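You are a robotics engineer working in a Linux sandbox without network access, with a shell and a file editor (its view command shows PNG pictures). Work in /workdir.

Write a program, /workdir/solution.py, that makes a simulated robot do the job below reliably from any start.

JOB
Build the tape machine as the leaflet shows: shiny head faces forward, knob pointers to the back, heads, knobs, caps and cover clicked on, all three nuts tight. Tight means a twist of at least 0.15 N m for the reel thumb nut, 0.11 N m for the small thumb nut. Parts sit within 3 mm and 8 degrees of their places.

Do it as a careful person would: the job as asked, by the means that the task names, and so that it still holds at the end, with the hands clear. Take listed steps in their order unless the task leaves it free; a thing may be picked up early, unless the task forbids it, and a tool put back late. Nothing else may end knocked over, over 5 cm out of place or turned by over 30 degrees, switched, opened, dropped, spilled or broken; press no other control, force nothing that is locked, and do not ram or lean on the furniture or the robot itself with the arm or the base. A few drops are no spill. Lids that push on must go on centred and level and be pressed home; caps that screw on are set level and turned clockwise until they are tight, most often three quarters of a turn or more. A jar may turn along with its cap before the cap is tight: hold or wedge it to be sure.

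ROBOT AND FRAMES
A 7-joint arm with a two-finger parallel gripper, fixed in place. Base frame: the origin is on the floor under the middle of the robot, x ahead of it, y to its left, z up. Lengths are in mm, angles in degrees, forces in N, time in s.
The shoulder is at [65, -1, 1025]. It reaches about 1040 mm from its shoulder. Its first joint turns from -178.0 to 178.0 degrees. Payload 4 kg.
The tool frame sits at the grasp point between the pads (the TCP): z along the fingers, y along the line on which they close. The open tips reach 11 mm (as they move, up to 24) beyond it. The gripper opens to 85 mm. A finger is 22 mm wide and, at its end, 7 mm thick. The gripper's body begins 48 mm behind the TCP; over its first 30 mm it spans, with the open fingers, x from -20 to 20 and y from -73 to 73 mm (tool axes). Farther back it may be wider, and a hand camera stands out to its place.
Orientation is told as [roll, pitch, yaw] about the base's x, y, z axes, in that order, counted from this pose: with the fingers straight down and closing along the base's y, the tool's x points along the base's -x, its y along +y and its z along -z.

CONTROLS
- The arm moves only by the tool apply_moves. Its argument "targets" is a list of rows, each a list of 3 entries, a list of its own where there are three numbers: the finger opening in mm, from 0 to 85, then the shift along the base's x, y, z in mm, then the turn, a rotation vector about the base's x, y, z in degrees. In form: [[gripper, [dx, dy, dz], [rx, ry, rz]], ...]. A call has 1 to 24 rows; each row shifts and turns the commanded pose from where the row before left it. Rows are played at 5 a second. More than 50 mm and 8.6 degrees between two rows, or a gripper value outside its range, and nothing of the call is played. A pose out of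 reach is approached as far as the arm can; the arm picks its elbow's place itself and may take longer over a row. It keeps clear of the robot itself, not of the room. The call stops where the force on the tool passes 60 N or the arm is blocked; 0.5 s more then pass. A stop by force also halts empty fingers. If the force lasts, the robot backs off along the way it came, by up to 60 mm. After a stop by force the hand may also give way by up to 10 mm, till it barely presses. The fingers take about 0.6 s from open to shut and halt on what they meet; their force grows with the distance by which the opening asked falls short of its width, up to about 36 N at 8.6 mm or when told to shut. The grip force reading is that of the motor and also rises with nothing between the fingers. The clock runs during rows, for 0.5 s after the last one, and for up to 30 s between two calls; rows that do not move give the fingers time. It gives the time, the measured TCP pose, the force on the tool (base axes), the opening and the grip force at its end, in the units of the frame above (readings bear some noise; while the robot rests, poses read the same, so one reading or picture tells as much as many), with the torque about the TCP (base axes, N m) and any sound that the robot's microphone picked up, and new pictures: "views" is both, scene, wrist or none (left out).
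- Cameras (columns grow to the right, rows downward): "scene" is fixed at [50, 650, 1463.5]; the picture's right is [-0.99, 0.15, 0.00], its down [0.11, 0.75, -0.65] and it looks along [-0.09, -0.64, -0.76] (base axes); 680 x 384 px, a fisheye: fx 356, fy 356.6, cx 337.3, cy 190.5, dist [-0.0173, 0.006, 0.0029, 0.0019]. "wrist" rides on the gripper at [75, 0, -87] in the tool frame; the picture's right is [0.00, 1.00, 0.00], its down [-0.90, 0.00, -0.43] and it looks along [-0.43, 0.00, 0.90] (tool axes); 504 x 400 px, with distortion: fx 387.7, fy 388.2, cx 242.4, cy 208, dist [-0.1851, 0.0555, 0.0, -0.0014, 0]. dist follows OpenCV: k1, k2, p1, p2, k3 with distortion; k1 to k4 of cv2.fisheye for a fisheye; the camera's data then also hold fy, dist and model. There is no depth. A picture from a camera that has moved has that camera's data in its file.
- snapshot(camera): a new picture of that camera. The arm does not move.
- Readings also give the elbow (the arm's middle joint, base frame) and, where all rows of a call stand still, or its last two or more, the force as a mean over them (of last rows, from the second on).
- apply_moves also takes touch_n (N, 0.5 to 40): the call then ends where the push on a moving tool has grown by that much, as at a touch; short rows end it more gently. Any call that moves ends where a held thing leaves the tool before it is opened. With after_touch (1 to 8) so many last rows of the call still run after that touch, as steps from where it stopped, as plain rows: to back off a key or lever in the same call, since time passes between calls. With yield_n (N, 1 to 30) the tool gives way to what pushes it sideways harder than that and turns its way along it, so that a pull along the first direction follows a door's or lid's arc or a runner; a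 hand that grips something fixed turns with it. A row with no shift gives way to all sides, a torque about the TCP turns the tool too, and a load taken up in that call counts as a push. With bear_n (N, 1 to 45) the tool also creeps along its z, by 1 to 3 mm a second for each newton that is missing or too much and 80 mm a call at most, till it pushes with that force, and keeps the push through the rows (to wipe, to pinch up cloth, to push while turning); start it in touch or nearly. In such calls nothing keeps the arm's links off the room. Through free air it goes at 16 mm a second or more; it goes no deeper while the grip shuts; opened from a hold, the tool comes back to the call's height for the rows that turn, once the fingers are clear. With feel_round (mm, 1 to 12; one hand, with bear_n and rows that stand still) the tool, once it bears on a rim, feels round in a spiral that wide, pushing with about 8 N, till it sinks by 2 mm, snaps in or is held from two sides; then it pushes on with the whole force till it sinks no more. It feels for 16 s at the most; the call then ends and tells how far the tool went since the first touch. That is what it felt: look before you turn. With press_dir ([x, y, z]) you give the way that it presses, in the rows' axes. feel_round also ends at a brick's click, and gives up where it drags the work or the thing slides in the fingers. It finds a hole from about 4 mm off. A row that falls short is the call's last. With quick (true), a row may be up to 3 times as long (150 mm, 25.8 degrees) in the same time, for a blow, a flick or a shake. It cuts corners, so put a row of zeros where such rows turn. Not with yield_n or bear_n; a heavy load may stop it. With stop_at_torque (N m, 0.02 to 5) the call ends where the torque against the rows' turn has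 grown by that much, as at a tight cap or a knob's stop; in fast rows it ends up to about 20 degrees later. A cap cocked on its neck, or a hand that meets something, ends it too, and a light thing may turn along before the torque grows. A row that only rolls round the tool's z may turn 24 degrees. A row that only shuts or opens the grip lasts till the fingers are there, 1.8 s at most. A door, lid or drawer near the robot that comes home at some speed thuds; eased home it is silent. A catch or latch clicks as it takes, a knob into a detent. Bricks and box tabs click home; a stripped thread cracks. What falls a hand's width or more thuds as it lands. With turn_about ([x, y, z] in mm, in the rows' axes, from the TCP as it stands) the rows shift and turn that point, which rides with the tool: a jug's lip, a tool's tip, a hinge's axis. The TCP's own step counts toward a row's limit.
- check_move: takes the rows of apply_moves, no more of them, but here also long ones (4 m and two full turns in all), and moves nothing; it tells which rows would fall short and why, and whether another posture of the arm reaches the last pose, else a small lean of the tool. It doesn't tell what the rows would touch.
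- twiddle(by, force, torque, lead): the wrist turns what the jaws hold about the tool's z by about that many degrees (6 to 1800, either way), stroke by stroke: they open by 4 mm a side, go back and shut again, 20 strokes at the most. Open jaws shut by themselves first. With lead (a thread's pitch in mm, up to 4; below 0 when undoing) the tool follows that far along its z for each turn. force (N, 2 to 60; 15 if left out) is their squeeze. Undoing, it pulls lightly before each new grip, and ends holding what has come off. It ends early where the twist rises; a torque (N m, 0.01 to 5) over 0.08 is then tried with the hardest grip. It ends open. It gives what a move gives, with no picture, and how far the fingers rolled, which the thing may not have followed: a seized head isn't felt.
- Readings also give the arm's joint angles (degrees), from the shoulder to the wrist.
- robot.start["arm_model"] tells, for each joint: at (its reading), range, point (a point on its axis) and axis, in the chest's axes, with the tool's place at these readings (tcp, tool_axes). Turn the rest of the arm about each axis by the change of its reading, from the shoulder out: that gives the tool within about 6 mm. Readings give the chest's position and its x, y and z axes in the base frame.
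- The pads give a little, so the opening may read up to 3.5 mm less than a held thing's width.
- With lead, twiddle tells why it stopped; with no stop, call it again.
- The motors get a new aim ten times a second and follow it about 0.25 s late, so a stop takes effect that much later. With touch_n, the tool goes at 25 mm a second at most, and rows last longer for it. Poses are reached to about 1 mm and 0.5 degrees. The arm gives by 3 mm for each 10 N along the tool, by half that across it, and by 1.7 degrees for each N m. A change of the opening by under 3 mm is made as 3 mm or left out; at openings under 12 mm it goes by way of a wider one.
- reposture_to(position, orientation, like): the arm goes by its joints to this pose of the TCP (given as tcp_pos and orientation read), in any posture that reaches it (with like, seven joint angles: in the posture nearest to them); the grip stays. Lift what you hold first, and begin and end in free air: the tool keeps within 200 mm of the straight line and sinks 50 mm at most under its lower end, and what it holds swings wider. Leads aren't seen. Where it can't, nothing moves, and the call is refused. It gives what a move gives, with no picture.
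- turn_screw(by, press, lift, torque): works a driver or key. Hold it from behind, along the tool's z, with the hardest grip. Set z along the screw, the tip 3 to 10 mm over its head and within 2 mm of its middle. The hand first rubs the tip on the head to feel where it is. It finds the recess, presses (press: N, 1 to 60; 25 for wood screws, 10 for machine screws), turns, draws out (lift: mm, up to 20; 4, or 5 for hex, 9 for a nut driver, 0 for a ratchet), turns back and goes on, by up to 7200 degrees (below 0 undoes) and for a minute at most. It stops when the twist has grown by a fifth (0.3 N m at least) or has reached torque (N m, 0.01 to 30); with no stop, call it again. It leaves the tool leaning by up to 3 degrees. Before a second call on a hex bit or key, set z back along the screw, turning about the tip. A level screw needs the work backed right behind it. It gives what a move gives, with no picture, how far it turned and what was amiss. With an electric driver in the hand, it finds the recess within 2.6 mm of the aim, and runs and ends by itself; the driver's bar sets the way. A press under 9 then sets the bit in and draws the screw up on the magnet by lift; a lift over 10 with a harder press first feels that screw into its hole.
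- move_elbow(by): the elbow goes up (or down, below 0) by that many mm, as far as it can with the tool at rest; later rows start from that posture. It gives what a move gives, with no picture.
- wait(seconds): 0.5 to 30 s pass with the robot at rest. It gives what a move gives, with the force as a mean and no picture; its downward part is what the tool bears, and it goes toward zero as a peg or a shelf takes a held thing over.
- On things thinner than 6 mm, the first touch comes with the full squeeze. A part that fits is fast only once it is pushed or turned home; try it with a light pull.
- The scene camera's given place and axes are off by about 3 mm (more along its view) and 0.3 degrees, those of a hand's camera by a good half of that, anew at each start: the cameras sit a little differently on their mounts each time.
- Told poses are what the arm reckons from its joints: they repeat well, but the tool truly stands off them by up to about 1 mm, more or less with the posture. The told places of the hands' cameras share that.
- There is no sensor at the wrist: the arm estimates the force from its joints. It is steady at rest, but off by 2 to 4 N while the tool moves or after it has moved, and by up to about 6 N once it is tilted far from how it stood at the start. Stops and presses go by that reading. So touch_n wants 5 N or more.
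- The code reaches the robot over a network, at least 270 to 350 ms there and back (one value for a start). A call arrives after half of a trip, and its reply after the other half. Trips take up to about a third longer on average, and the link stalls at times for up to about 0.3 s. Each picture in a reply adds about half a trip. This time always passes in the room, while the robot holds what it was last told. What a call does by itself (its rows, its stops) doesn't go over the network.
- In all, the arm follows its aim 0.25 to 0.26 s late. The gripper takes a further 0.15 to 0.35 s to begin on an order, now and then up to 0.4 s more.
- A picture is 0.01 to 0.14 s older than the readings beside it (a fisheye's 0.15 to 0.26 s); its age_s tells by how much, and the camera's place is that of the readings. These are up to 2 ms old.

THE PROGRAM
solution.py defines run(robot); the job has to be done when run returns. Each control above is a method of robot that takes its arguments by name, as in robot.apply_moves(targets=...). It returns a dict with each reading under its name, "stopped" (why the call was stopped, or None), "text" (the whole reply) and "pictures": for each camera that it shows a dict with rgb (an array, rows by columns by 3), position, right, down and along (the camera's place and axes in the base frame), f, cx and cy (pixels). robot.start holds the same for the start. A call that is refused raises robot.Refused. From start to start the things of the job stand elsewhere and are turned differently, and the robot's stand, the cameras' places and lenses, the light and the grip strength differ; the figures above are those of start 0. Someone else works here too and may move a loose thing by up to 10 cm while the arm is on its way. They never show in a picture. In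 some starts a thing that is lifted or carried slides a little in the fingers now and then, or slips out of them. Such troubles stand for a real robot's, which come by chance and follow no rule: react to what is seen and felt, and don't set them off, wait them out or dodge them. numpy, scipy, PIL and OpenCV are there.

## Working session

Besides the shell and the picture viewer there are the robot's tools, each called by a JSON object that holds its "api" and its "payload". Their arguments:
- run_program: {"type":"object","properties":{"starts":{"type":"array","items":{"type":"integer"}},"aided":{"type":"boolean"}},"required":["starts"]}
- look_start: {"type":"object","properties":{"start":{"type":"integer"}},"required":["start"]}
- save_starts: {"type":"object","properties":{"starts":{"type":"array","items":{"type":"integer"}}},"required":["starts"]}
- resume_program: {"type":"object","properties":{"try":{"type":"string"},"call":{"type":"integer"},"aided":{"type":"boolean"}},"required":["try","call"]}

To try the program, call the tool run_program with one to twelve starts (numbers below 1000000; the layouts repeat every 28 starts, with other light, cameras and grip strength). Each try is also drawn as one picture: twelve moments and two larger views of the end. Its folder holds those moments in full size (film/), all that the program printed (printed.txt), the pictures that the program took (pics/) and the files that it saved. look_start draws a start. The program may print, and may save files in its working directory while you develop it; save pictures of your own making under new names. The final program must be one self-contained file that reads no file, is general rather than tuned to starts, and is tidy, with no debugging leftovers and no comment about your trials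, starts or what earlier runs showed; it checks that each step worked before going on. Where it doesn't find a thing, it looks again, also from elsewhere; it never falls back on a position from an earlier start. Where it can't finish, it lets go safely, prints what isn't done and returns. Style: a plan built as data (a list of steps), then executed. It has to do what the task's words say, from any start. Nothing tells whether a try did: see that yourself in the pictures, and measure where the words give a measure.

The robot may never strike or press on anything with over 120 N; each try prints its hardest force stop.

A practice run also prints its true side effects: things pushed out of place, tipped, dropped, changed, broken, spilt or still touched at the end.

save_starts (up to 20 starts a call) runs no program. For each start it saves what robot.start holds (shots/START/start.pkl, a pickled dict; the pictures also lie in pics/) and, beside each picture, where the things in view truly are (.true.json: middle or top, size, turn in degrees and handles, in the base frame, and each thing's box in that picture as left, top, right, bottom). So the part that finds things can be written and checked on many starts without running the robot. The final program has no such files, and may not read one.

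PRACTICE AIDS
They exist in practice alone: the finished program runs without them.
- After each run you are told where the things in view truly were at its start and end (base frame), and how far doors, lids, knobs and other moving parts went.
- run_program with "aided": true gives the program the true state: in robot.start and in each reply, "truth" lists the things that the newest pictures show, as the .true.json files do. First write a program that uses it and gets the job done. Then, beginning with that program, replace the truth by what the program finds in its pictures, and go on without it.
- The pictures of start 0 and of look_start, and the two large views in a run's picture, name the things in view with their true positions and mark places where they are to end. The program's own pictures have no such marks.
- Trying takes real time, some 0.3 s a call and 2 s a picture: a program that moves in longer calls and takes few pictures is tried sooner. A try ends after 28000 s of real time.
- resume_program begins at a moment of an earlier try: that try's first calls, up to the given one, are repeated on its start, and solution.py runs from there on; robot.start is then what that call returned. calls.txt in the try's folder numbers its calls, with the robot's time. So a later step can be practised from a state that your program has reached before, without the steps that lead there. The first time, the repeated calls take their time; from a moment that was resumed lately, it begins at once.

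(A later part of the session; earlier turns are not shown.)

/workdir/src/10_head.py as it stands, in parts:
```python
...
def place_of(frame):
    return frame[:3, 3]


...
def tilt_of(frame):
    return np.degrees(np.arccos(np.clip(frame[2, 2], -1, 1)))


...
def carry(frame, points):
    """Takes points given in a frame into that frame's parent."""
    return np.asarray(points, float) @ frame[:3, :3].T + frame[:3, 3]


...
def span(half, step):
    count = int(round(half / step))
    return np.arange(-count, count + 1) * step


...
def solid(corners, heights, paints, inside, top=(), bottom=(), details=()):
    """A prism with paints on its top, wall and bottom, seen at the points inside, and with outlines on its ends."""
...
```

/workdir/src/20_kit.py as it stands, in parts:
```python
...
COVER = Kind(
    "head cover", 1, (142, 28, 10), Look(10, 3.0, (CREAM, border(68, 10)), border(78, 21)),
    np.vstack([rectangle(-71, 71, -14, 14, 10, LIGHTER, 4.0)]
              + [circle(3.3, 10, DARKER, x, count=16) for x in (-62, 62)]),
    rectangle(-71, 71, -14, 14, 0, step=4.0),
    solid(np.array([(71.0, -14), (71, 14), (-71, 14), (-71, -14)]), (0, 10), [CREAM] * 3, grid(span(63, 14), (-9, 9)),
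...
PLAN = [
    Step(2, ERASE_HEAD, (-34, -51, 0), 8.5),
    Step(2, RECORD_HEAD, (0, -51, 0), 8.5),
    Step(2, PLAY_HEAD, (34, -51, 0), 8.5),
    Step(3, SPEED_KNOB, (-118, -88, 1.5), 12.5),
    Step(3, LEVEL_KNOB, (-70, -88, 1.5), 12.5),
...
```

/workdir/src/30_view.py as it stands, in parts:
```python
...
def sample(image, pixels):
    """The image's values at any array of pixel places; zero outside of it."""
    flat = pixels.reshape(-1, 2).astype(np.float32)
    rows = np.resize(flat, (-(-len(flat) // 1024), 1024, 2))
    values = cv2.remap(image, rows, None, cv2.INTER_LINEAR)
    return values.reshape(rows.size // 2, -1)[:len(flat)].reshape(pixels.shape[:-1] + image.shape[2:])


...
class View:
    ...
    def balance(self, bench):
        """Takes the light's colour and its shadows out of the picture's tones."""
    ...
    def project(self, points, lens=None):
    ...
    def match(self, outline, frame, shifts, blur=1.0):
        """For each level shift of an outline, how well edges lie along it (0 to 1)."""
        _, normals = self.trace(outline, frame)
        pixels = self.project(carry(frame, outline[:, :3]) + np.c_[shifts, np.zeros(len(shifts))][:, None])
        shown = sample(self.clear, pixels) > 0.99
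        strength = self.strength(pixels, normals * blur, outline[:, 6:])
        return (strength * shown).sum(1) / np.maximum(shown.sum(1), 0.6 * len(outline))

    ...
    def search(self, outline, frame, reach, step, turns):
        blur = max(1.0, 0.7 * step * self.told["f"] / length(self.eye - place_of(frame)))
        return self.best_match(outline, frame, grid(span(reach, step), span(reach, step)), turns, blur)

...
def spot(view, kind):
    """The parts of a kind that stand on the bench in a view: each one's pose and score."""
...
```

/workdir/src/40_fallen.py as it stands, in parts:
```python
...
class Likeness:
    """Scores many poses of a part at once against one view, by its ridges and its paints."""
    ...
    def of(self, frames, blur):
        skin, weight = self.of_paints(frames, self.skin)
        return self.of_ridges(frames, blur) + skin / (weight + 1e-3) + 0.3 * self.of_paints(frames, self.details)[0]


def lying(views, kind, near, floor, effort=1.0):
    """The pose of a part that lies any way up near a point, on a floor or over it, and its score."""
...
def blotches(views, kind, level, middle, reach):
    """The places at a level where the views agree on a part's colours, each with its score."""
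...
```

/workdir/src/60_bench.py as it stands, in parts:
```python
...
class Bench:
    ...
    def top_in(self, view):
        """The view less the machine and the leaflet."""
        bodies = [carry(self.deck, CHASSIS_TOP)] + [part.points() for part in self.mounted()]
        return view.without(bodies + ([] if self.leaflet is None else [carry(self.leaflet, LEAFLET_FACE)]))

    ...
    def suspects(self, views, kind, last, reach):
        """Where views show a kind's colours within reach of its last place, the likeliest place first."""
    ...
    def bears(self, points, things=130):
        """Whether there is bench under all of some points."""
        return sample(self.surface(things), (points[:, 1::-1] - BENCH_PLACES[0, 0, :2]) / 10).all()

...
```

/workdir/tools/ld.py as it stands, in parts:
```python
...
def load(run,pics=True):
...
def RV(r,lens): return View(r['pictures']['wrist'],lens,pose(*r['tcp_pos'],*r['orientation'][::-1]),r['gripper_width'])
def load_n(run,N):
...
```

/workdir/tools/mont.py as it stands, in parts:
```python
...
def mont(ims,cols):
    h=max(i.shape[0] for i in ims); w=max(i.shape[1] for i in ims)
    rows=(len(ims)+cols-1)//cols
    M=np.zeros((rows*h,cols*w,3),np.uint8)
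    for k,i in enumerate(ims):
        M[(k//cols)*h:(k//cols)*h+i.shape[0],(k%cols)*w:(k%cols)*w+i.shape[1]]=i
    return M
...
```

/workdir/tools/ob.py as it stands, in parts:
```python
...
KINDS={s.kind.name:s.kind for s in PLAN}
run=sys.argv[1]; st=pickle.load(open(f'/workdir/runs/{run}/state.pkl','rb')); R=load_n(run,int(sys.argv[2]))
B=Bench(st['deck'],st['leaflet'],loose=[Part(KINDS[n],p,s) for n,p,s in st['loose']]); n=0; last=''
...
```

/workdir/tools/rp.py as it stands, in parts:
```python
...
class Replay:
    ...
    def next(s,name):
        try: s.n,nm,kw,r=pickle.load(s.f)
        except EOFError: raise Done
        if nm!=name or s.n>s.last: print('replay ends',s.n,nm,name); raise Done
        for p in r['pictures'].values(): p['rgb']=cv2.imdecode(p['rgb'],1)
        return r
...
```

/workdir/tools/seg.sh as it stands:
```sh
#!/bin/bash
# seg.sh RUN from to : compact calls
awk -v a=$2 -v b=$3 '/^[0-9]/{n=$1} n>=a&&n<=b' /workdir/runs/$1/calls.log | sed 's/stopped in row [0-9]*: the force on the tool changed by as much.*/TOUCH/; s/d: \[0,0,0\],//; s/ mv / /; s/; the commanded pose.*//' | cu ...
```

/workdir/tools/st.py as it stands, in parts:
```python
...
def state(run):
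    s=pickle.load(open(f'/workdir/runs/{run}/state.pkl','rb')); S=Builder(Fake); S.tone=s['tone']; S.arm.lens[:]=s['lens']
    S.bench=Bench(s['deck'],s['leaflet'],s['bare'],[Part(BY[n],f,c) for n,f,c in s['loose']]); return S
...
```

```bash
cd /workdir; f=runs/024_start504030/calls.log; n=$(grep -n 'slipped out' $f | head -1 | cut -d: -f1); sed -n "$((n-8)),$((n+1))p" $f | cut -c1-330; echo ...;  n=$(grep -n 'chassis is not' $f | head -1 | cut -d: -f1); sed -n "$((n+1)),$((n+30))p" $f | cut -c1-250; python3 - <<'E'
exec(open('/workdir/tools/ld.py').read())
o=load('024_start504030',False)
last={}
for n,name,kw,r in o:
    for t in r.get('truth') or []:
        if 'guide' in t['name'] or 'chassis' in t['name'] or 'cap' in t['name']:
            k=t['name']; c=tuple(t['centre'])
            if (k,c) not in last: last[(k,c)]=n; print(n,k,c,t.get('turn'),t.get('tilt'))
E
```

```text
154 t489.2 mv {touch_n: 10,d: [-0.6,-0.2,-41.7],g: 27.0,n: 5} -> [100.3,600.4,770.6] [-0.2,0.1,-152.2] F[0.9,0.8,1.0] w26.7 ff0.0 
155 t490.6 mv {d: [0.3,-0.2,-3.8],g: 27.0,n: 3} -> [100.7,600.4,766.4] [0.3,0.2,-152.8] F[0.3,0.3,0.7] w26.7 ff0.0 PIC 
## low playback head [ 0.18 -0.39  0.  ] 0.72
156 t492.7 mv {d: [0,0,0],g: 0.0,n: 3} -> [100.6,600.4,766.4] [0.3,0.2,-152.8] F[0.3,0.3,0.7] w18.8 ff36.3 PIC 
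## closed 18.8 19
## gauge [-0.13  0.32  0.  ] 0.27 0.69
157 t494.3 mv {d: [0.0,0.0,36.0],g: 0.0,n: 3} -> [99.9,600.0,803.2] [0.3,-0.3,-152.8] F[-1.0,-0.9,-2.6] w18.8 ff36.7 
158 t497.4 mv {d: [190.8,-190.7,68.8],g: 0.0,n: 15} -> [272.6,441.5,895.1] [-0.2,0.0,145.4] F[-1.8,-0.3,-0.9] w0.0 ff29.0 PIC stopped in row 11: the held thing left the tool; the commanded pose is now the measured one
## TROUBLE the part slipped out of the fingers
159 t499.2 mv {d: [24.8,-22.9,81.4],g: 85.0,n: 4} -> [296.8,418.7,976.2] [-0.3,5.1,133.3] F[0.8,-0.4,-0.7] w85.1 ff0.1 PIC 
...
## put down [419.97 220.01 761.6 ] 30.0 0.0 0.0
749 t2479.4 mv {d: [142.3,-85.4,-253.3],g: 0.0,n: 10} -> [419.7,218.1,816.2] [-0.1,-0.1,61.1] F[0.0,0.3,-1.8] w56.1 ff36.8 PIC 
750 t2480.7 mv {d: [0.0,1.0,-36.6],g: 0.0,n: 1} -> [418.8,219.4,779.8] [-0.1,-0.1,61.6] F[-0.2,0.9,-1.3] w56.1 ff36.5 
751 t2484.1 mv {touch_n: 6,d: [0.9,-0.3,-22.2],g: 0.0,n: 12} -> [421.0,220.1,761.5] [-0.1,-0.1,61.6] F[-0.5,-0.1,-0.6] w55.4 ff36.3 stopped in row 12: the force on the tool changed by as much as was asked; the commanded pose now lies on the rows line
752 t2485.9 mv {d: [0,0,0],g: 63.4,n: 3} -> [420.6,219.5,761.8] [-0.1,-0.1,61.6] F[0.3,0.9,-1.4] w64.0 ff0.1 
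753 t2486.9 mv {d: [0.0,0.0,45.0],g: 63.4,n: 1} -> [420.9,219.2,807.0] [-0.2,-0.2,61.6] F[0.7,1.3,-2.3] w64.0 ff0.1 
754 t2489.8 mv {d: [10.7,-31.7,111.5],g: 85.0,n: 10} -> [431.7,188.1,917.7] [0.2,5.3,107.7] F[2.1,0.4,-0.3] w84.8 ff0.1 PIC 
755 t2493.2 mv {d: [23.6,33.8,0.8],g: 85.0,n: 12} -> [454.9,221.5,918.3] [0.2,4.7,-176.9] F[0.8,0.4,-2.0] w84.8 ff0.1 PIC 
756 t2496.7 mv {d: [-29.6,32.6,0.2],g: 85.0,n: 12} -> [425.7,254.2,918.8] [-0.1,5.2,-96.9] F[1.0,0.3,-0.5] w84.8 ff0.2 PIC 
757 t2500.1 mv {d: [-36.4,-21.2,-0.3],g: 85.0,n: 12} -> [388.7,233.4,919.1] [0.1,5.1,-22.3] F[1.4,1.6,-1.0] w84.8 ff0.2 PIC 
## guesses [([421.0, 222.0, 745.0], np.float64(1.6)), ([396.0, 358.0, 826.0], np.float64(0.46)), ([454.0, 70.0, 765.0], np.float64(0.24))]
758 t2505.1 mv {d: [19.8,0.1,-92.9],g: 85.0,n: 8} -> [408.9,233.9,826.1] [-0.1,-8.2,-43.8] F[0.8,0.2,-0.5] w84.8 ff0.0 PIC 
759 t2509.3 mv {d: [20.4,2.8,0.1],g: 85.0,n: 16} -> [428.7,235.8,826.2] [-0.1,-8.1,-118.8] F[1.7,0.4,-1.3] w84.8 ff0.0 PIC 
760 t2513.5 mv {d: [8.6,-19.8,-0.0],g: 85.0,n: 16} -> [437.7,216.0,826.0] [-0.1,-7.8,161.1] F[0.7,1.8,-1.3] w84.8 ff0.1 PIC 
761 t2517.8 mv {d: [-17.9,-11.7,0.2],g: 85.0,n: 16} -> [419.0,203.9,825.9] [0.2,-7.9,86.6] F[1.6,0.6,-2.0] w84.8 ff0.1 PIC 
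## examined [421.59 221.91 745.  ] 0.01 1.56 TRUE [-0.6 -1.9 -0. ] 0
762 t2536.4 mv {d: [2.3,17.1,13.6],g: 64.0,n: 15} -> [421.5,221.5,839.8] [-0.1,-0.1,151.2] F[0.9,2.2,-1.2] w64.0 ff0.1 PIC 
## hover reel platter [421.71 221.73 740.  ] True 0.55 True 0.0
763 t2538.2 mv {d: [-0.1,-0.7,-33.3],g: 64.0,n: 2} -> [422.0,220.6,806.3] [0.0,-0.2,160.1] F[0.6,0.5,-1.9] w64.0 ff0.1 
764 t2540.8 mv {touch_n: 10,d: [-0.6,0.2,-41.8],g: 64.0,n: 5} -> [422.5,222.2,775.5] [-0.6,0.0,160.1] F[0.8,-1.0,0.7] w64.0 ff0.5 stopped in row 5: the force on the tool changed by as much as was asked; the commanded pose now lies on the rows line,as
## TROUBLE something is in the way of the fingers
765 t2542.5 mv {d: [-0.1,-0.4,40.0],g: 64.0,n: 4} -> [421.2,219.8,815.1] [-0.4,0.0,160.1] F[1.9,0.8,-1.3] w64.0 ff0.1 
766 t2543.7 mv {d: [0.0,0.0,79.9],g: 64.0,n: 2} -> [422.2,220.4,894.7] [-0.2,0.4,160.2] F[1.0,0.4,-2.3] w64.0 ff0.1 
767 t2545.9 mv {d: [-0.8,0.4,-55.2],g: 64.0,n: 6} -> [421.0,221.2,839.3] [0.2,-0.4,159.6] F[0.5,2.1,-0.5] w64.0 ff0.1 PIC 
## hover reel platter [421.57 221.6  740.  ] True 0.51 True 0.0
768 t2547.5 mv {d: [0.3,-0.5,-32.8],g: 64.0,n: 1} -> [420.5,219.8,806.3] [0.1,0.0,160.2] F[0.8,1.1,-1.9] w64.0 ff0.0 
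769 t2550.2 mv {touch_n: 10,d: [0.8,0.9,-41.8],g: 64.0,n: 5} -> [423.1,222.1,774.7] [-0.6,0.3,160.4] F[0.7,0.5,3.2] w64.4 ff0.5 stopped in row 5: the force on the tool changed by as much as was asked; the commanded pose now lies on the rows line,as f
## TROUBLE something is in the way of the fingers
770 t2552.1 mv {d: [-0.1,-0.4,40.0],g: 64.0,n: 5} -> [421.9,220.6,815.2] [-0.1,0.1,159.9] F[2.2,1.0,-1.3] w64.0 ff0.0 
771 t2553.5 mv {d: [0.0,0.0,79.8],g: 64.0,n: 2} -> [421.8,220.7,894.5] [-0.1,0.1,159.9] F[1.4,0.6,0.1] w64.0 ff0.0 
0 tape machine chassis (305.0, 470.0, 792.0) None 0
0 guide roller (149.0, 680.0, 749.0) None 0
0 guide roller (348.0, 218.0, 749.0) None 0
0 roller cap (321.0, 778.0, 746.0) None 0
0 roller cap (557.0, 426.0, 746.0) None 0
384 guide roller (149.0, 681.0, 786.0) None 0
385 guide roller (181.0, 477.0, 807.0) None 180
401 guide roller (181.0, 477.0, 867.0) None 180
402 guide roller (100.0, 609.0, 804.0) None 179
403 guide roller (100.0, 608.0, 767.0) None 180
404 guide roller (100.0, 609.0, 749.0) None 179
413 guide roller (101.0, 610.0, 749.0) None 180
414 guide roller (101.0, 609.0, 785.0) None 180
415 guide roller (197.0, 530.0, 876.0) None 179
416 guide roller (197.0, 530.0, 851.0) None 180
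417 guide roller (197.0, 529.0, 840.0) None 180
418 guide roller (197.0, 530.0, 834.0) None 180
419 guide roller (197.0, 529.0, 817.0) None 180
420 guide roller (197.0, 529.0, 809.0) None 179
429 guide roller (347.0, 217.0, 786.0) None 0
430 guide roller (362.0, 362.0, 875.0) None 1
431 guide roller (362.0, 362.0, 851.0) None 1
432 guide roller (363.0, 361.0, 841.0) None 0
433 guide roller (363.0, 361.0, 809.0) None 0
499 roller cap (558.0, 426.0, 746.0) None 0
500 roller cap (557.0, 426.0, 781.0) None 0
501 roller cap (267.0, 568.0, 807.0) None 90
538 roller cap (266.0, 569.0, 807.0) None 90
539 roller cap (267.0, 568.0, 867.0) None 90
540 roller cap (159.0, 631.0, 873.0) None 40
541 roller cap (140.0, 649.0, 808.0) None 0
542 roller cap (141.0, 649.0, 770.0) None 0
543 roller cap (140.0, 648.0, 752.0) None 1
544 roller cap (141.0, 648.0, 746.0) None 0
563 roller cap (142.0, 648.0, 746.0) None 0
564 roller cap (142.0, 648.0, 782.0) None 0
565 roller cap (198.0, 529.0, 873.0) None 0
566 roller cap (196.0, 530.0, 848.0) None 0
567 roller cap (198.0, 529.0, 837.0) None 0
568 roller cap (197.0, 530.0, 831.0) None 0
569 roller cap (197.0, 529.0, 825.0) None 0
584 roller cap (321.0, 778.0, 782.0) None 0
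585 roller cap (139.0, 648.0, 801.0) None 0
586 roller cap (139.0, 648.0, 764.0) None 0
587 roller cap (141.0, 649.0, 746.0) None 0
595 roller cap (141.0, 648.0, 782.0) None 0
596 roller cap (356.0, 380.0, 804.0) None 0
634 guide roller (363.0, 361.0, 864.0) None 1
634 roller cap (356.0, 380.0, 864.0) None 0
635 guide roller (449.0, 258.0, 801.0) None 0
635 roller cap (449.0, 279.0, 801.0) None 0
636 guide roller (450.0, 258.0, 765.0) None 0
636 roller cap (450.0, 278.0, 765.0) None 0
637 guide roller (450.0, 257.0, 749.0) None 0
637 roller cap (450.0, 278.0, 746.0) None 0
644 roller cap (449.0, 278.0, 746.0) None 0
645 roller cap (449.0, 278.0, 782.0) None 0
646 roller cap (362.0, 361.0, 873.0) None 0
647 roller cap (362.0, 361.0, 848.0) None 0
648 roller cap (363.0, 362.0, 838.0) None 0
649 roller cap (362.0, 361.0, 826.0) None 0
650 roller cap (362.0, 362.0, 826.0) None 0
651 roller cap (363.0, 361.0, 825.0) None 0
720 tape machine chassis (303.0, 470.0, 792.0) None 0
720 guide roller (195.0, 527.0, 809.0) None 180
720 roller cap (362.0, 362.0, 825.0) None 0
720 roller cap (194.0, 528.0, 825.0) None 0
721 tape machine chassis (300.0, 469.0, 792.0) None 0
721 guide roller (191.0, 525.0, 809.0) None 180
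721 roller cap (361.0, 362.0, 825.0) None 0
721 roller cap (191.0, 525.0, 825.0) None 0
764 guide roller (450.0, 254.0, 749.0) None 0
765 guide roller (450.0, 255.0, 749.0) None 0
770 guide roller (449.0, 254.0, 749.0) None 0
780 guide roller (451.0, 255.0, 749.0) None 0
799 guide roller (452.0, 255.0, 749.0) None 0
804 guide roller (452.0, 253.0, 749.0) None 0
805 guide roller (452.0, 254.0, 749.0) None 0
809 guide roller (451.0, 253.0, 749.0) None 0
810 guide roller (451.0, 254.0, 749.0) None 0
815 guide roller (452.0, 256.0, 749.0) None 0
```

```bash
cd /workdir; tools/seg.sh 024_start504030 714 724 300; tools/seg.sh 024_start504030 629 637 260
```

```text
714 t2363.3 {g: 0.0,n: 3} -> [110.3,649.0,761.3] [0.3,-0.2,-34.4] F[-0.4,0.7,-1.5] w54.1 ff37.0 PIC 
## closed 54.1 56
## gauge [-0.36  0.3  -0.  ] 0.0 0.68
715 t2365.0 {d: [0.0,0.0,36.0],g: 0.0,n: 3} -> [110.5,648.7,797.4] [0.2,-0.2,-34.4] F[-0.3,0.6,-3.0] w54.1 ff36.3 
716 t2369.5 {d: [173.7,-92.9,108.0],g: 0.0,n: 17} -> [284.5,555.5,905.9] [0.1,0.3,-125.7] F[1.8,1.1,-3.3] w54.1 ff36.6 PIC 
## gauge [-1.45  0.02 -0.01] 0.0 0.45
## deck [-0.01  0.03  0.  ] 69 0.62
717 t2370.8 {d: [-1.3,-0.9,-25.5],g: 0.0,n: 1} -> [283.6,555.1,881.1] [-0.1,-0.1,-125.6] F[0.5,-0.1,-1.3] w54.1 ff36.6 
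718 t2372.3 {d: [-0.4,-0.5,-10.7],g: 0.0,n: 3} -> [283.6,554.4,869.0] [-0.1,-0.2,-125.6] F[1.2,0.7,-1.6] w54.1 ff35.9 
719 t2377.1 {touch_n: 6,d: [-0.4,0.2,-51.6],g: 0.0,n: 21} -> [282.9,555.4,832.5] [-0.1,0.3,-125.7] F[0.3,1.0,8.0] w41.2 ff6.6 TOUCH
## TROUBLE the part slipped out of the fingers
720 t2378.9 {d: [0.1,-0.0,40.0],g: 0.0,n: 5} -> [279.1,551.4,844.3] [-0.1,-1.5,-125.2] F[1.1,5.2,-26.1] w7.9 ff36.5 
721 t2380.6 {d: [0.0,0.0,50.7],g: 0.0,n: 2} -> [273.0,547.4,865.8] [-0.5,-4.7,-125.0] F[-0.4,0.5,-1.7] w5.6 ff36.0 stopped in row 2: the arm was blocked
722 t2385.1 {d: [26.5,-21.3,110.7],g: 85.0,n: 18} -> [299.2,525.8,976.4] [-0.2,5.2,116.4] F[1.7,1.4,-1.2] w84.8 ff0.1 PIC 
723 t2388.6 {d: [18.6,37.8,0.1],g: 85.0,n: 12} -> [318.5,564.2,976.4] [0.4,4.7,-168.6] F[0.4,-0.1,-2.0] w84.8 ff0.1 PIC 
724 t2392.2 {d: [-35.1,26.9,0.1],g: 85.0,n: 13} -> [283.1,590.6,976.1] [-0.2,5.2,-88.7] F[2.7,1.1,-2.7] w84.8 ff0.0 PIC 
629 t2162.6 {d: [7.1,0.3,13.1],g: 26.0,n: 11} -> [355.6,380.3,884.3] [0.0,0.3,-64.1] F[1.3,-0.3,-1.6] w26.4 ff0.2 
630 t2163.7 {d: [-0.1,0.5,-15.4],g: 26.0,n: 1} -> [355.9,380.4,868.6] [-0.3,-0.3,-64.0] F[-1.1,0.2,-2.6] w26.4 ff0.0 
631 t2166.2 {touch_n: 10,d: [-0.4,0.4,-41.7],g: 26.0,n: 5} -> [355.2,381.5,826.9] [0.2,-0.2,-64.0] F[0.4,0.0,-2.6] w26.4 ff0.1 
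632 t2167.6 {d: [0.3,-0.7,-3.0],g: 26.0,n: 3} -> [356.0,380.6,824.0] [0.1,0.3,-64.0] F[0.0,0.3,-1.6] w26.4 ff0.0 PIC 
633 t2169.6 {g: 0.0,n: 3} -> [355.7,380.8,824.1] [0.0,0.4,-64.0] F[-1.2,1.0,-0.7] w17.5 ff36.6 PIC 
## closed 17.5 18
634 t2171.6 {d: [0.0,0.0,60.0],g: 0.0,n: 5} -> [355.7,380.6,884.0] [0.1,0.3,-64.0] F[0.4,1.4,-2.5] w17.5 ff36.8 
## put down [449.99 280.1  766.1 ] 239.99 0.0 0.0
635 t2174.3 {d: [94.0,-101.4,-62.9],g: 0.0,n: 9} -> [449.0,279.3,821.0] [0.0,-0.1,-84.1] F[1.0,1.1,-2.1] w17.5 ff37.1 PIC 
636 t2176.4 {d: [0.7,-0.1,-36.9],g: 0.0,n: 1} -> [450.4,278.8,785.3] [0.0,-0.1,-84.6] F[0.2,1.8,-1.7] w17.5 ff36.8 
637 t2180.0 {touch_n: 6,d: [-0.7,0.4,-23.2],g: 0.0,n: 12} -> [449.7,278.9,766.2] [-0.2,0.2,-84.2] F[-0.7,0.4,-0.6] w17.5 ff36.9 TOUCH
```

```bash
cd /workdir; grep -n -B2 -A6 'DROPPED' runs/024_start504033/calls.log | tail -9 | cut -c1-200; grep -n -B2 -A12 'DROPPED' runs/024_start504029/calls.log | tail -14 | cut -c1-160; ls -la runs/024_start5040{29,33}/replies.pkl
```

```text
552-380 t1124.6 mv {d: [0.0,0.0,36.0],g: 0.0,n: 3} -> [351.0,416.3,801.6] [-0.3,0.1,-83.2] F[2.1,1.0,-0.5] w28.1 ff41.0 
553-381 t1128.2 mv {d: [92.9,-217.3,0.0],g: 40.1,n: 11} -> [444.2,199.2,801.7] [-3.8,-8.7,-159.9] F[1.0,1.8,1.9] w39.6 ff0.1 
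554:## TROUBLE DROPPED
555-382 t1129.9 mv {d: [0.9,-2.5,39.9],g: 40.1,n: 4} -> [444.9,196.7,841.9] [-3.8,-8.7,-159.9] F[1.7,1.7,0.7] w39.6 ff0.1 
556-383 t1131.2 mv {d: [-0.0,0.0,53.1],g: 40.1,n: 2} -> [444.7,196.9,895.5] [-3.8,-8.5,-159.9] F[2.4,-0.5,0.7] w39.6 ff0.0 
557-384 t1135.0 mv {d: [3.8,-30.8,23.0],g: 85.0,n: 14} -> [449.2,165.9,917.5] [-0.2,4.7,105.1] F[2.8,1.5,0.4] w84.7 ff0.0 PIC 
558-385 t1138.3 mv {d: [24.6,33.4,1.0],g: 85.0,n: 12} -> [473.4,198.8,918.2] [0.1,4.7,-179.7] F[1.3,1.0,-1.0] w84.7 ff0.1 PIC 
559-386 t1141.7 mv {d: [-28.1,34.1,0.3],g: 85.0,n: 12} -> [445.5,232.8,918.5] [0.1,5.2,-100.0] F[1.9,1.3,0.6] w84.7 ff0.1 PIC 
560-387 t1145.2 mv {d: [-37.1,-19.3,0.0],g: 85.0,n: 12} -> [408.7,214.0,918.5] [0.0,4.8,-24.3] F[3.5,0.8,0.1] w84.7 ff0.0 PIC 
206-154 t608.4 mv {d: [187.7,-47.1,92.8],g: 30.8,n: 7} -> [371.4,558.7,894.6] [-0.1,-0.1,-35.0] F[0.4,-2.9,-0.1] w30.8 ff0.0 heard: thud
207:## TROUBLE DROPPED
208-155 t609.5 mv {d: [0.0,0.0,0.4],g: 30.8,n: 1} -> [371.4,558.7,894.5] [-0.1,-0.1,-35.0] F[0.5,-2.9,0.0] w30.8 ff0.1 
209-156 t610.5 mv {d: [-0.0,-0.0,0.5],g: 30.8,n: 1} -> [371.2,558.7,895.6] [-0.1,-0.1,-35.0] F[0.3,-2.8,-0.5] w30.8 ff0.0 
210-157 t612.3 mv {d: [-34.6,8.3,80.9],g: 85.0,n: 5} -> [336.0,566.7,976.7] [0.1,5.1,-17.3] F[-0.6,-0.6,0.5] w84.8 ff0.0 PIC 
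211-158 t615.8 mv {d: [34.6,24.6,-0.2],g: 85.0,n: 12} -> [371.3,591.5,976.3] [-0.4,5.0,-91.6] F[-0.6,-1.0,0.9] w84.8 ff0.0 PIC 
212-159 t619.4 mv {d: [32.0,-29.7,0.2],g: 85.0,n: 13} -> [403.3,561.0,976.8] [0.1,5.1,-172.1] F[-0.6,-1.4,-1.2] w84.8 ff0.0 PIC 
213-160 t622.8 mv {d: [-20.5,-35.5,-0.3],g: 85.0,n: 12} -> [382.5,525.7,976.8] [0.0,4.7,113.1] F[0.5,-2.0,-0.5] w84.8 ff0.1 PIC 
214-## guesses [([348.0, 576.0, 751.0], np.float64(1.51))]
215-161 t626.9 mv {d: [-7.2,28.1,-118.2],g: 85.0,n: 8} -> [375.6,553.5,858.2] [0.1,-8.0,142.8] F[-0.2,0.9,0.3] w84.8 ff0.1 PIC 
216-162 t630.7 mv {d: [-0.6,42.5,0.4],g: 85.0,n: 14} -> [374.9,595.8,858.8] [-1.0,-5.6,-141.8] F[-1.1,-1.6,0.4] w84.8 ff0.1 PIC 
217-163 t634.6 mv {d: [-43.5,9.5,-0.2],g: 85.0,n: 14} -> [330.6,605.7,858.4] [0.2,-8.2,-62.3] F[-1.9,-2.0,0.0] w84.8 ff0.1 PIC 
218-164 t638.8 mv {d: [10.1,-32.6,-41.5],g: 85.0,n: 15} -> [341.2,572.7,816.3] [-0.3,-7.8,13.0] F[-0.3,-2.3,-0.2] w84.8 ff0.1 PIC 
219-## examined [346.92 575.66 750.45] 178.46 1.66 TRUE [ 0.1 -1.7 -0.4] 180
-rw-r--r-- 1 agent agent 15342123 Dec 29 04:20 runs/024_start504029/replies.pkl
-rw-r--r-- 1 agent agent 31261226 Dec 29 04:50 runs/024_start504033/replies.pkl
```

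```bash
cd /workdir; cat > /tmp/a.py <<'E'
exec(open('/workdir/tools/ld.py').read())
ims=[]
for run,ns in (('024_start504033',(384,385,387)),('024_start504029',(158,161,163))):
    o=load_n(run,max(ns)+1)
    ims+=[o[n][3]['pictures']['wrist']['rgb'][...,::-1] for n in ns]
cv2.imwrite('/workdir/v/a.png',mont(ims,3))
E
python3 /tmp/a.py
```

```text
(no output)
```

View /workdir/v/a.png

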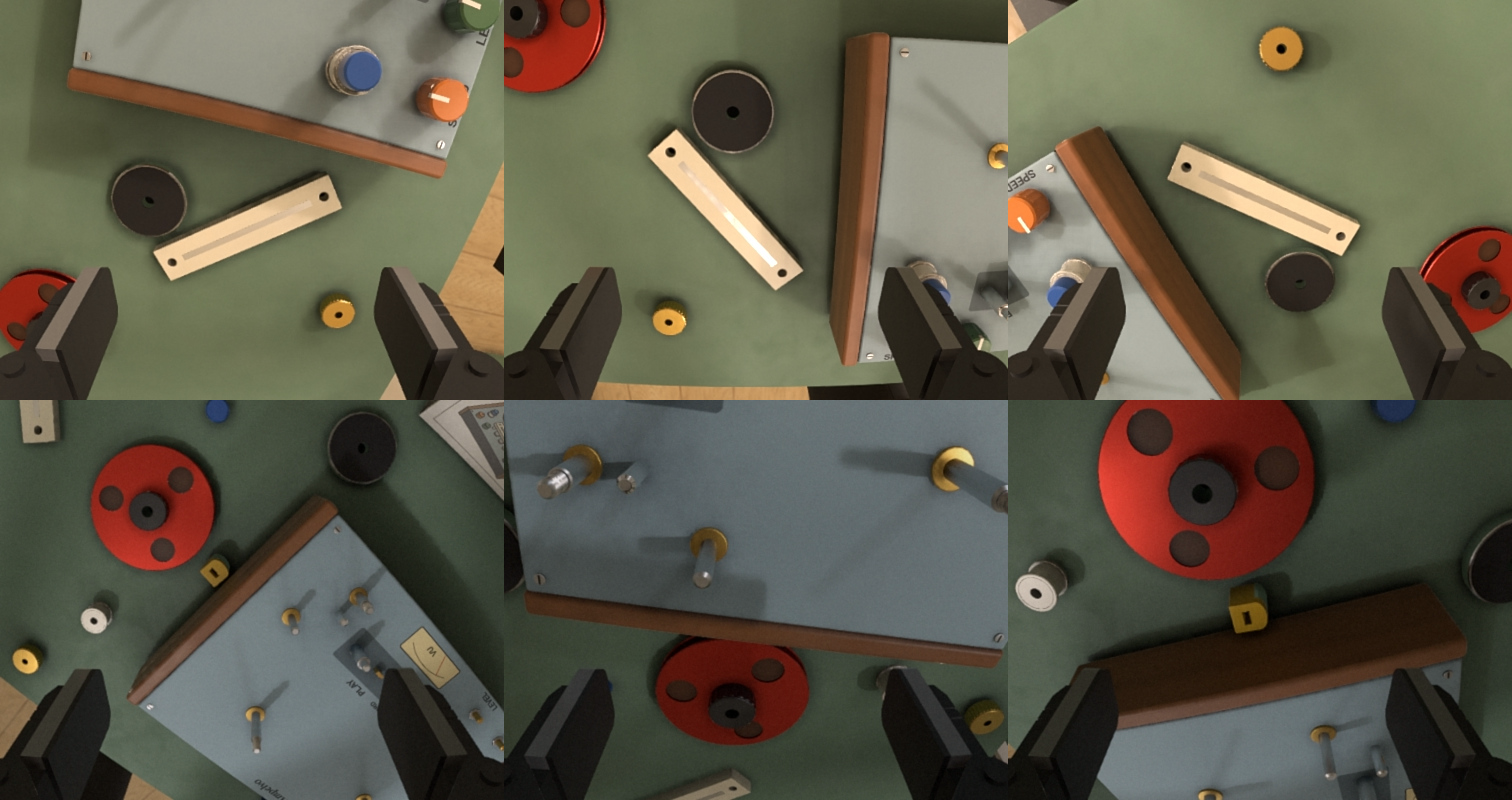

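```bash
cd /workdir; cat > /tmp/a.py <<'E'
exec(open('/workdir/tools/ld.py').read())
run='024_start504033'
o=load_n(run,390); S=pickle.load(open(f'/workdir/runs/{run}/state.pkl','rb'))
B=Bench(S['deck'],S['leaflet'],S['bare']); B.built=PLAN[:11]
V=[RV(o[n][3],S['lens']).balance(S['tone']) for n in (384,385,386,387)]
last=np.array([444,199,740.])
print(B.suspects(V,COVER,last,220))
print(blotches([B.top_in(v) for v in V],COVER,747,last,220))
for v in V:
    print([(place_of(f),s) for f,s in spot(B.top_in(v),COVER)])
    P=np.array([[437,214,750.]])+np.c_[span(3,3),np.zeros((3,2))]
f=next(spot(B.top_in(V[0]),COVER))[0]
for v in V: print(np.median(sample(v.tone,v.project(carry(f,COVER.solid.skin[0][1][:,:3]))),0))
print(B.bears(np.array([[437,214,747.]])))
for e in (0.4,0.4,2):
    fr,s=lying(V,COVER,np.array([437,214,747.]),740,e); print(place_of(fr),tilt_of(fr),s)
print(np.mean([Likeness(v,COVER.solid).of(f[None],1.0) for v in V]))
E
python3 /tmp/a.py
```

```text
[array([444., 217., 747.])]
[(array([444., 217., 747.]), np.float64(0.26225482722249255))]
[(array([436.08, 211.72, 740.  ]), np.float64(0.7200988645498807))]
[(array([435.82, 211.63, 740.  ]), np.float64(0.7181146699332157))]
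[(array([435.83, 211.19, 740.  ]), np.float64(0.718499494521027))]
[(array([436.47, 211.33, 740.  ]), np.float64(0.6990931319717267))]
[0.21 0.05 0.9 ]
[0.19 0.06 0.94]
[0.2  0.05 0.96]
[0.2  0.05 0.97]
True
[436.02 211.61 740.73] 1.2797535134751377 1.8231433792364407
[436.02 211.61 740.73] 1.2797535134751377 1.8231433792364407
[436.17 211.29 740.81] 1.2140819400679876 1.8263783527367583
1.7887827408024375
```

```bash
cd /workdir; cat >> /tmp/a.py <<'E'
print([(n,place_of(f).round().tolist(),round(float(s),2)) for n,f,s in S['loose']])
fr,s=lying(V,COVER,np.array([444,217,747.]),740,.4); print(place_of(fr),tilt_of(fr),s)
E
python3 /tmp/a.py | tail -2; grep -n 'put down\|TROUBLE\|## step' runs/024_start504033/calls.log | head -30; tools/seg.sh 024_start504033 388 400 150
```

```text
[('guide roller', [670.0, -57.0, 740.0], 0.71), ('guide roller', [611.0, 171.0, 740.0], 0.71), ('head cover', [352.0, 417.0, 740.0], 0.7), ('small thumb nut', [341.0, -406.0, 740.0], 0.67), ('empty reel', [621.0, -376.0, 740.0], 0.65), ('record head', [313.0, -246.0, 740.0], 0.53), ('reel platter', [382.0, -270.0, 740.0], 0.5), ('rubber pinch roller', [275.0, -21.0, 740.0], 0.49), ('erase head', [628.0, 90.0, 740.0], 0.49), ('playback head', [670.0, 61.0, 740.0], 0.48), ('reel thumb nut', [409.0, -380.0, 740.0], 0.46), ('reel platter', [510.0, 209.0, 740.0], 0.45), ('reel thumb nut', [433.0, 215.0, 740.0], 0.43), ('roller cap', [424.0, -499.0, 740.0], 0.39), ('full reel', [578.0, 344.0, 740.0], 0.34), ('speed knob', [408.0, 284.0, 740.0], 0.33), ('roller cap', [339.0, 308.0, 740.0], 0.33), ('level knob', [687.0, -207.0, 740.0], 0.24)]
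[436.18 211.29 740.94] 1.1871285448724456 1.8250881965471208
21:## step 2, erase head
32:## put down [ 640.62 -130.14  766.39] 180.0 0.0 0.0
72:## step 2, record head
106:## step 2, playback head
140:## step 3, speed knob
154:## TROUBLE DROPPED
175:## put down [482.48 448.88 765.04] 271.55 65.0 22.43
182:## TROUBLE the speed knob does not stand on the bench
234:## step 3, level knob
272:## step 4, left guide roller
284:## TROUBLE DROPPED
307:## put down [611.   184.74 767.09] 239.59 12.0 0.0
337:## step 4, right guide roller
350:## TROUBLE DROPPED
371:## put down [ 639.93 -119.94  766.07] 150.0 0.0 0.0
401:## step 4, rubber pinch roller
411:## put down [331.85 214.55 766.89] 29.59 12.0 0.0
440:## step 5, small thumb nut
473:## step 5, left roller cap
507:## step 5, right roller cap
541:## step 6, head cover
554:## TROUBLE DROPPED
601:## TROUBLE the head cover does not stand on the bench
620:## TROUBLE the head cover does not stand on the bench
660:## TROUBLE the head cover does not stand on the bench
699:## TROUBLE the head cover does not stand on the bench
745:## TROUBLE the head cover does not stand on the bench
764:## TROUBLE the head cover does not stand on the bench
787:## TROUBLE the fingers did not close on the head cover
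828:## TROUBLE the head cover is nowhere to be seen
388 t1150.0 {d: [44.2,-219.5,109.6],g: 85.0,n: 11} -> [452.9,-5.6,1028.3] [-0.3,12.2,-89.6] F[2.9,1.5,0.8] w84.7 ff0.1 PIC 
389 t1153.5 {d: [23.3,-17.3,-0.2],g: 85.0,n: 12} -> [475.7,-22.4,1028.2] [0.2,12.0,-164.2] F[1.4,1.4,0.7] w84.7 ff0.1 PIC 
390 t1157.2 {d: [-12.1,-28.5,-0.1],g: 85.0,n: 13} -> [464.2,-51.5,1028.1] [0.0,12.2,116.0] F[2.6,0.6,2.4] w84.7 ff0.1 PIC 
391 t1160.6 {d: [-29.1,6.5,0.0],g: 85.0,n: 12} -> [434.8,-44.6,1028.5] [0.0,11.7,40.6] F[3.1,0.7,1.2] w84.7 ff0.0 PIC 
## guesses [([372.0, -66.0, 816.0], np.float64(0.16))]
392 t1165.8 {d: [-77.6,-58.7,-95.2],g: 85.0,n: 7} -> [357.2,-103.5,933.3] [-0.1,-8.0,67.3] F[1.6,2.0,0.1] w84.7 ff0.2 PIC 
393 t1169.2 {d: [48.3,13.0,0.0],g: 85.0,n: 12} -> [405.7,-90.3,933.0] [-0.1,-8.1,142.5] F[4.2,0.8,0.8] w84.7 ff0.0 PIC 
394 t1172.6 {d: [-2.4,52.5,0.3],g: 85.0,n: 12} -> [402.9,-37.3,933.6] [0.3,-7.8,-137.6] F[2.7,1.3,1.2] w84.7 ff0.1 PIC 
395 t1176.0 {d: [-48.7,8.3,-0.3],g: 85.0,n: 12} -> [353.4,-29.4,933.5] [-0.2,-8.0,-62.7] F[0.5,1.7,-0.2] w84.7 ff0.0 PIC 
## examined [365.78 -35.54 806.74] 171.89 -0.05
396 t1208.7 {d: [-37.9,-109.9,144.9],g: 85.0,n: 24} -> [315.8,-139.4,1078.9] [-0.2,1.9,137.7] F[4.1,1.6,1.9] w84.7 ff0.0 
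397 t1214.2 {d: [-81.5,-88.8,3.5],g: 85.0,n: 23} -> [234.3,-228.3,1082.7] [-0.2,12.1,-29.5] F[3.4,1.9,-0.7] w84.7 ff0.0 PIC 
398 t1216.5 {d: [98.1,136.2,-0.8],g: 85.0,n: 7} -> [332.7,-91.5,1082.1] [0.3,12.0,4.6] F[0.9,0.3,0.6] w84.7 ff0.0 PIC 
399 t1218.9 {d: [5.1,167.1,-0.2],g: 85.0,n: 7} -> [337.2,75.6,1082.5] [0.1,11.8,38.7] F[1.5,1.8,0.3] w84.7 ff0.0 PIC 
400 t1222.8 {d: [-88.7,142.0,-0.6],g: 85.0,n: 7} -> [248.8,216.6,1081.3] [-0.4,12.1,72.3] F[2.4,0.9,3.6] w84.7 ff0.1 PIC 
```

```bash
cd /workdir; ls runs | sed 's/_start.*//' | uniq -c | tr '\n' ' '; cat > tools/dr.py <<'E'
import re,glob,sys,numpy as np
rows=[]
for f in sorted(glob.glob('/workdir/runs/*/calls.log')):
    L=open(f).read().split('\n'); step=''; 
    for i,l in enumerate(L):
        if l.startswith('## step'): step=l[11:]
        if 'TROUBLE DROPPED' in l or 'slipped out' in l:
            m=re.search(r'-> \[([^\]]*)\]',L[i-1]); 
            if not m: continue
            p=np.array(eval(m.group(1)))
            for k in L[i+1:i+400]:
                if 'TROUBLE' in k or '## step' in k: rows.append((f.split('/')[3],step,'DR' in l,p,None,None)); break
                m=re.match(r'## examined \[([^\]]*)\] (\S+) (\S+)',k)
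                if m and float(m.group(3))>0.6:
                    rows.append((f.split('/')[3],step,'DR' in l,p,np.array(m.group(1).split(),float),float(m.group(2)))); break
for lo,hi in ((0,830),(830,880),(880,2000)):
    for inj in (True,False):
        R=[r for r in rows if lo<r[3][2]<=hi and r[2]==inj]
        d=sorted(int(np.linalg.norm((r[4]-r[3])[:2])) if r[4] is not None else 999 for r in R)
        print(lo,hi,'inj' if inj else 'real',len(R),'tumbled',sum(r[5] is None or r[5]>10 for r in R),d)
E
python3 tools/dr.py
```

```text
      1 002       1 004       2 005       1 006       1 007      10 008       1 009       2 010       2 011       2 012       1 013       1 014       1 015      12 016      12 017       8 018       2 019      12 020      12 024 0 830 inj 4 tumbled 3 [22, 44, 74, 281]
0 830 real 9 tumbled 5 [0, 1, 2, 9, 41, 79, 999, 999, 999]
830 880 inj 9 tumbled 9 [21, 22, 25, 26, 31, 32, 39, 54, 999]
830 880 real 2 tumbled 1 [5, 999]
880 2000 inj 63 tumbled 38 [0, 2, 2, 2, 6, 8, 10, 11, 13, 14, 15, 15, 16, 16, 18, 20, 21, 21, 22, 29, 29, 31, 31, 34, 35, 36, 37, 38, 38, 39, 40, 41, 43, 44, 45, 46, 46, 48, 52, 55, 55, 58, 59, 60, 62, 64, 68, 70, 79, 79, 80, 86, 93, 126, 130, 171, 177, 179, 184, 200, 999, 999, 999]
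880 2000 real 13 tumbled 5 [14, 18, 48, 54, 62, 63, 74, 97, 106, 109, 136, 999, 999]
```

```bash
cd /workdir; python3 - <<'E'
import re,glob,numpy as np
T=[];F=[]
for f in sorted(glob.glob('/workdir/runs/0[12][789043]*/calls.log')):
    step=''
    for l in open(f):
        if l.startswith('## step'): step=l[11:].strip()
        m=re.match(r'## examined \[([^\]]*)\] (\S+) (\S+)( TRUE \[([^\]]*)\])?',l)
        if m:
            s=float(m.group(3)); ok=m.group(5) and np.linalg.norm(np.array(m.group(5).split(),float))<6
            (T if ok else F).append((s,step[-12:],f[14:31]))
print(len(T),sorted(T)[:25]); print(len(F),sorted(F)[::-1][:60])
E
grep -n -B3 'did not get' runs/024_start504028/calls.log | head -12 | cut -c1-330
```

```text
197 [(0.0, 't roller cap', '024_start504032/c'), (0.51, 'erase head', '024_start504036/c'), (0.58, 'level knob', '024_start504030/c'), (0.58, 'level knob', '024_start504030/c'), (0.6, 'level knob', '024_start504030/c'), (0.61, 'el thumb nut', '024_start504036/c'), (0.61, 'level knob', '024_start504030/c'), (0.61, 'level knob', '024_start504035/c'), (0.62, 'level knob', '024_start504030/c'), (0.62, 'level knob', '024_start504035/c'), (0.63, 'level knob', '024_start504032/c'), (0.64, 'el thumb nut', '024_start504036/c'), (0.65, 'level knob', '024_start504030/c'), (0.67, 'erase head', '024_start504027/c'), (0.67, 'level knob', '024_start504035/c'), (0.67, 'll thumb nut', '020_start2842/cal'), (0.68, 'erase head', '024_start504027/c'), (0.71, 'level knob', '024_start504035/c'), (0.72, 'erase head', '024_start504034/c'), (0.72, 'level knob', '024_start504032/c'), (0.72, 'level knob', '024_start504035/c'), (0.72, 'level knob', '024_start504035/c'), (0.75, 'erase head', '024_start504034/c'), (0.76, 't roller cap', '024_start504030/c'), (0.77, 't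 roller cap', '024_start504030/c')]
362 [(1.72, 'guide roller', '024_start504034/c'), (1.69, 'll thumb nut', '024_start504032/c'), (1.69, 'll thumb nut', '019_start504022/c'), (1.68, 'll thumb nut', '024_start504030/c'), (1.64, 'll thumb nut', '024_start504032/c'), (1.63, 'll thumb nut', '024_start504035/c'), (1.63, 'head cover', '024_start504026/c'), (1.63, 'head cover', '019_start2813/cal'), (1.58, 'layback head', '024_start504030/c'), (1.53, 'el thumb nut', '024_start504036/c'), (1.52, 'll thumb nut', '020_start2848/cal'), (1.49, 'll thumb nut', '019_start504022/c'), (1.47, 'll thumb nut', '024_start504032/c'), (1.47, 'll thumb nut', '020_start2842/cal'), (1.44, 't roller cap', '024_start504034/c'), (1.41, 'll thumb nut', '019_start504022/c'), (1.37, 'layback head', '024_start504030/c'), (1.37, 'layback head', '024_start504030/c'), (1.29, 'layback head', '024_start504028/c'), (1.28, 'll thumb nut', '020_start2851/cal'), (1.25, 'll thumb nut', '020_start2845/cal'), (1.25, 'll thumb nut', '020_start2845/cal'), (1.24, 'll thumb nut', '020_start2851/cal'), (1.24, 'll thumb nut', '020_start2851/cal'), (1.24, 'll thumb nut', '020_start2845/cal'), (1.24, 'll thumb nut', '020_start2845/cal'), (1.24, 'll thumb nut', '020_start2845/cal'), (1.24, 'll thumb nut', '020_start2845/cal'), (1.23, 'll thumb nut', '020_start2851/cal'), (1.23, 'll thumb nut', '020_start2851/cal'), (1.23, 'll thumb nut', '020_start2851/cal'), (1.23, 'll thumb nut', '020_start2845/cal'), (1.23, 'll thumb nut', '020_start2845/cal'), (1.2, 'll thumb nut', '020_start2851/cal'), (1.19, 'll thumb nut', '020_start2851/cal'), (1.19, 'll thumb nut', '020_start2851/cal'), (1.18, 'empty reel', '019_start504022/c'), (1.18, 'empty reel', '019_start504022/c'), (1.17, 'empty reel', '019_start504022/c'), (1.17, 'empty reel',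 '019_start504022/c'), (1.17, 'empty reel', '019_start504022/c'), (1.17, 'empty reel', '019_start504022/c'), (1.13, 'empty reel', '019_start504022/c'), (1.03, 'head cover', '024_start504033/c'), (1.02, 'head cover', '024_start504033/c'), (0.99, 'head cover', '024_start504033/c'), (0.96, 'empty reel', '019_start504022/c'), (0.95, 'll thumb nut', '024_start504032/c'), (0.94, 'll thumb nut', '024_start504032/c'), (0.89, 'head cover', '024_start504033/c'), (0.89, 'head cover', '024_start504033/c'), (0.86, 'head cover', '024_start504033/c'), (0.79, 'll thumb nut', '024_start504028/c'), (0.79, 'll thumb nut', '024_start504028/c'), (0.77, 'head cover', '024_start504033/c'), (0.71, 'head cover', '024_start504033/c'), (0.67, 'head cover', '024_start504033/c'), (0.66, 'll thumb nut', '024_start504032/c'), (0.66, 'll thumb nut', '024_start504028/c'), (0.65, 'll thumb nut', '024_start504032/c')]
925-697 t2760.7 mv {d: [231.9,223.3,70.2],g: 85.0,n: 16} -> [536.2,754.5,965.3] [37.1,-17.0,-4.7] F[-1.8,-2.6,-1.6] w85.2 ff0.1 PIC 
926-698 t2765.2 mv {d: [33.7,69.8,56.3],g: 85.0,n: 24} -> [560.4,806.0,1006.9] [48.9,10.7,-41.1] F[-1.6,-3.2,-0.3] w85.2 ff0.2 out of reach,approached as far as the arm can: row 14 (row 14: joint 4 at its end (1 is at the shoulder); short by 12.0 mm and 6.0 degrees)
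927-699 t2766.3 mv {d: [0,0,0],g: 85.0,n: 1} -> [560.7,805.8,1007.2] [49.0,10.6,-41.1] F[-1.6,-3.0,-0.2] w85.2 ff0.1 PIC 
928:## TROUBLE the arm did not get where it was going
929-700 t2772.2 mv {d: [-24.5,-50.6,-41.8],g: 85.0,n: 20} -> [536.6,755.2,965.2] [37.7,-16.2,-5.7] F[-2.4,-2.1,-0.5] w85.2 ff0.0 PIC 
930-701 t2776.7 mv {d: [34.5,69.3,56.4],g: 85.0,n: 24} -> [561.4,805.9,1006.1] [49.0,10.7,-41.4] F[-1.4,-2.9,-0.5] w85.2 ff0.2 PIC out of reach,approached as far as the arm can: row 13 (row 13: joint 4 at its end (1 is at the shoulder); short by 13.0 mm and 6.0 degrees)
931:## TROUBLE the arm did not get where it was going
932-702 t2782.9 mv {d: [-24.8,-58.6,-40.7],g: 85.0,n: 21} -> [535.8,746.4,966.1] [34.0,-21.2,1.6] F[-1.9,-1.8,-1.3] w85.2 ff0.0 PIC 
933-703 t2787.1 mv {d: [24.6,74.7,55.5],g: 85.0,n: 23} -> [555.4,806.5,1010.7] [49.0,8.5,-39.0] F[-1.7,-2.9,-1.1] w85.2 ff0.1 PIC out of reach,approached as far as the arm can: row 13 (row 13: joint 4 at its end (1 is at the shoulder); short by 5.0 mm and 2.0 degrees)
934:## TROUBLE the arm did not get where it was going
935-704 t2792.9 mv {d: [-14.2,-30.5,-45.3],g: 85.0,n: 18} -> [541.9,776.6,965.2] [45.3,-1.1,-23.8] F[-1.4,-2.4,-1.0] w85.2 ff0.1 PIC 
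936-705 t2796.8 mv {d: [59.2,48.7,56.4],g: 85.0,n: 24} -> [572.2,801.3,995.1] [46.8,19.0,-49.5] F[-1.5,-4.1,-0.2] w85.2 ff0.1 PIC out of reach,approached as far as the arm can: row 11 (row 11: joint 4 at its end (1 is at the shoulder); short by 10.0 mm and 6.0 degrees)
```

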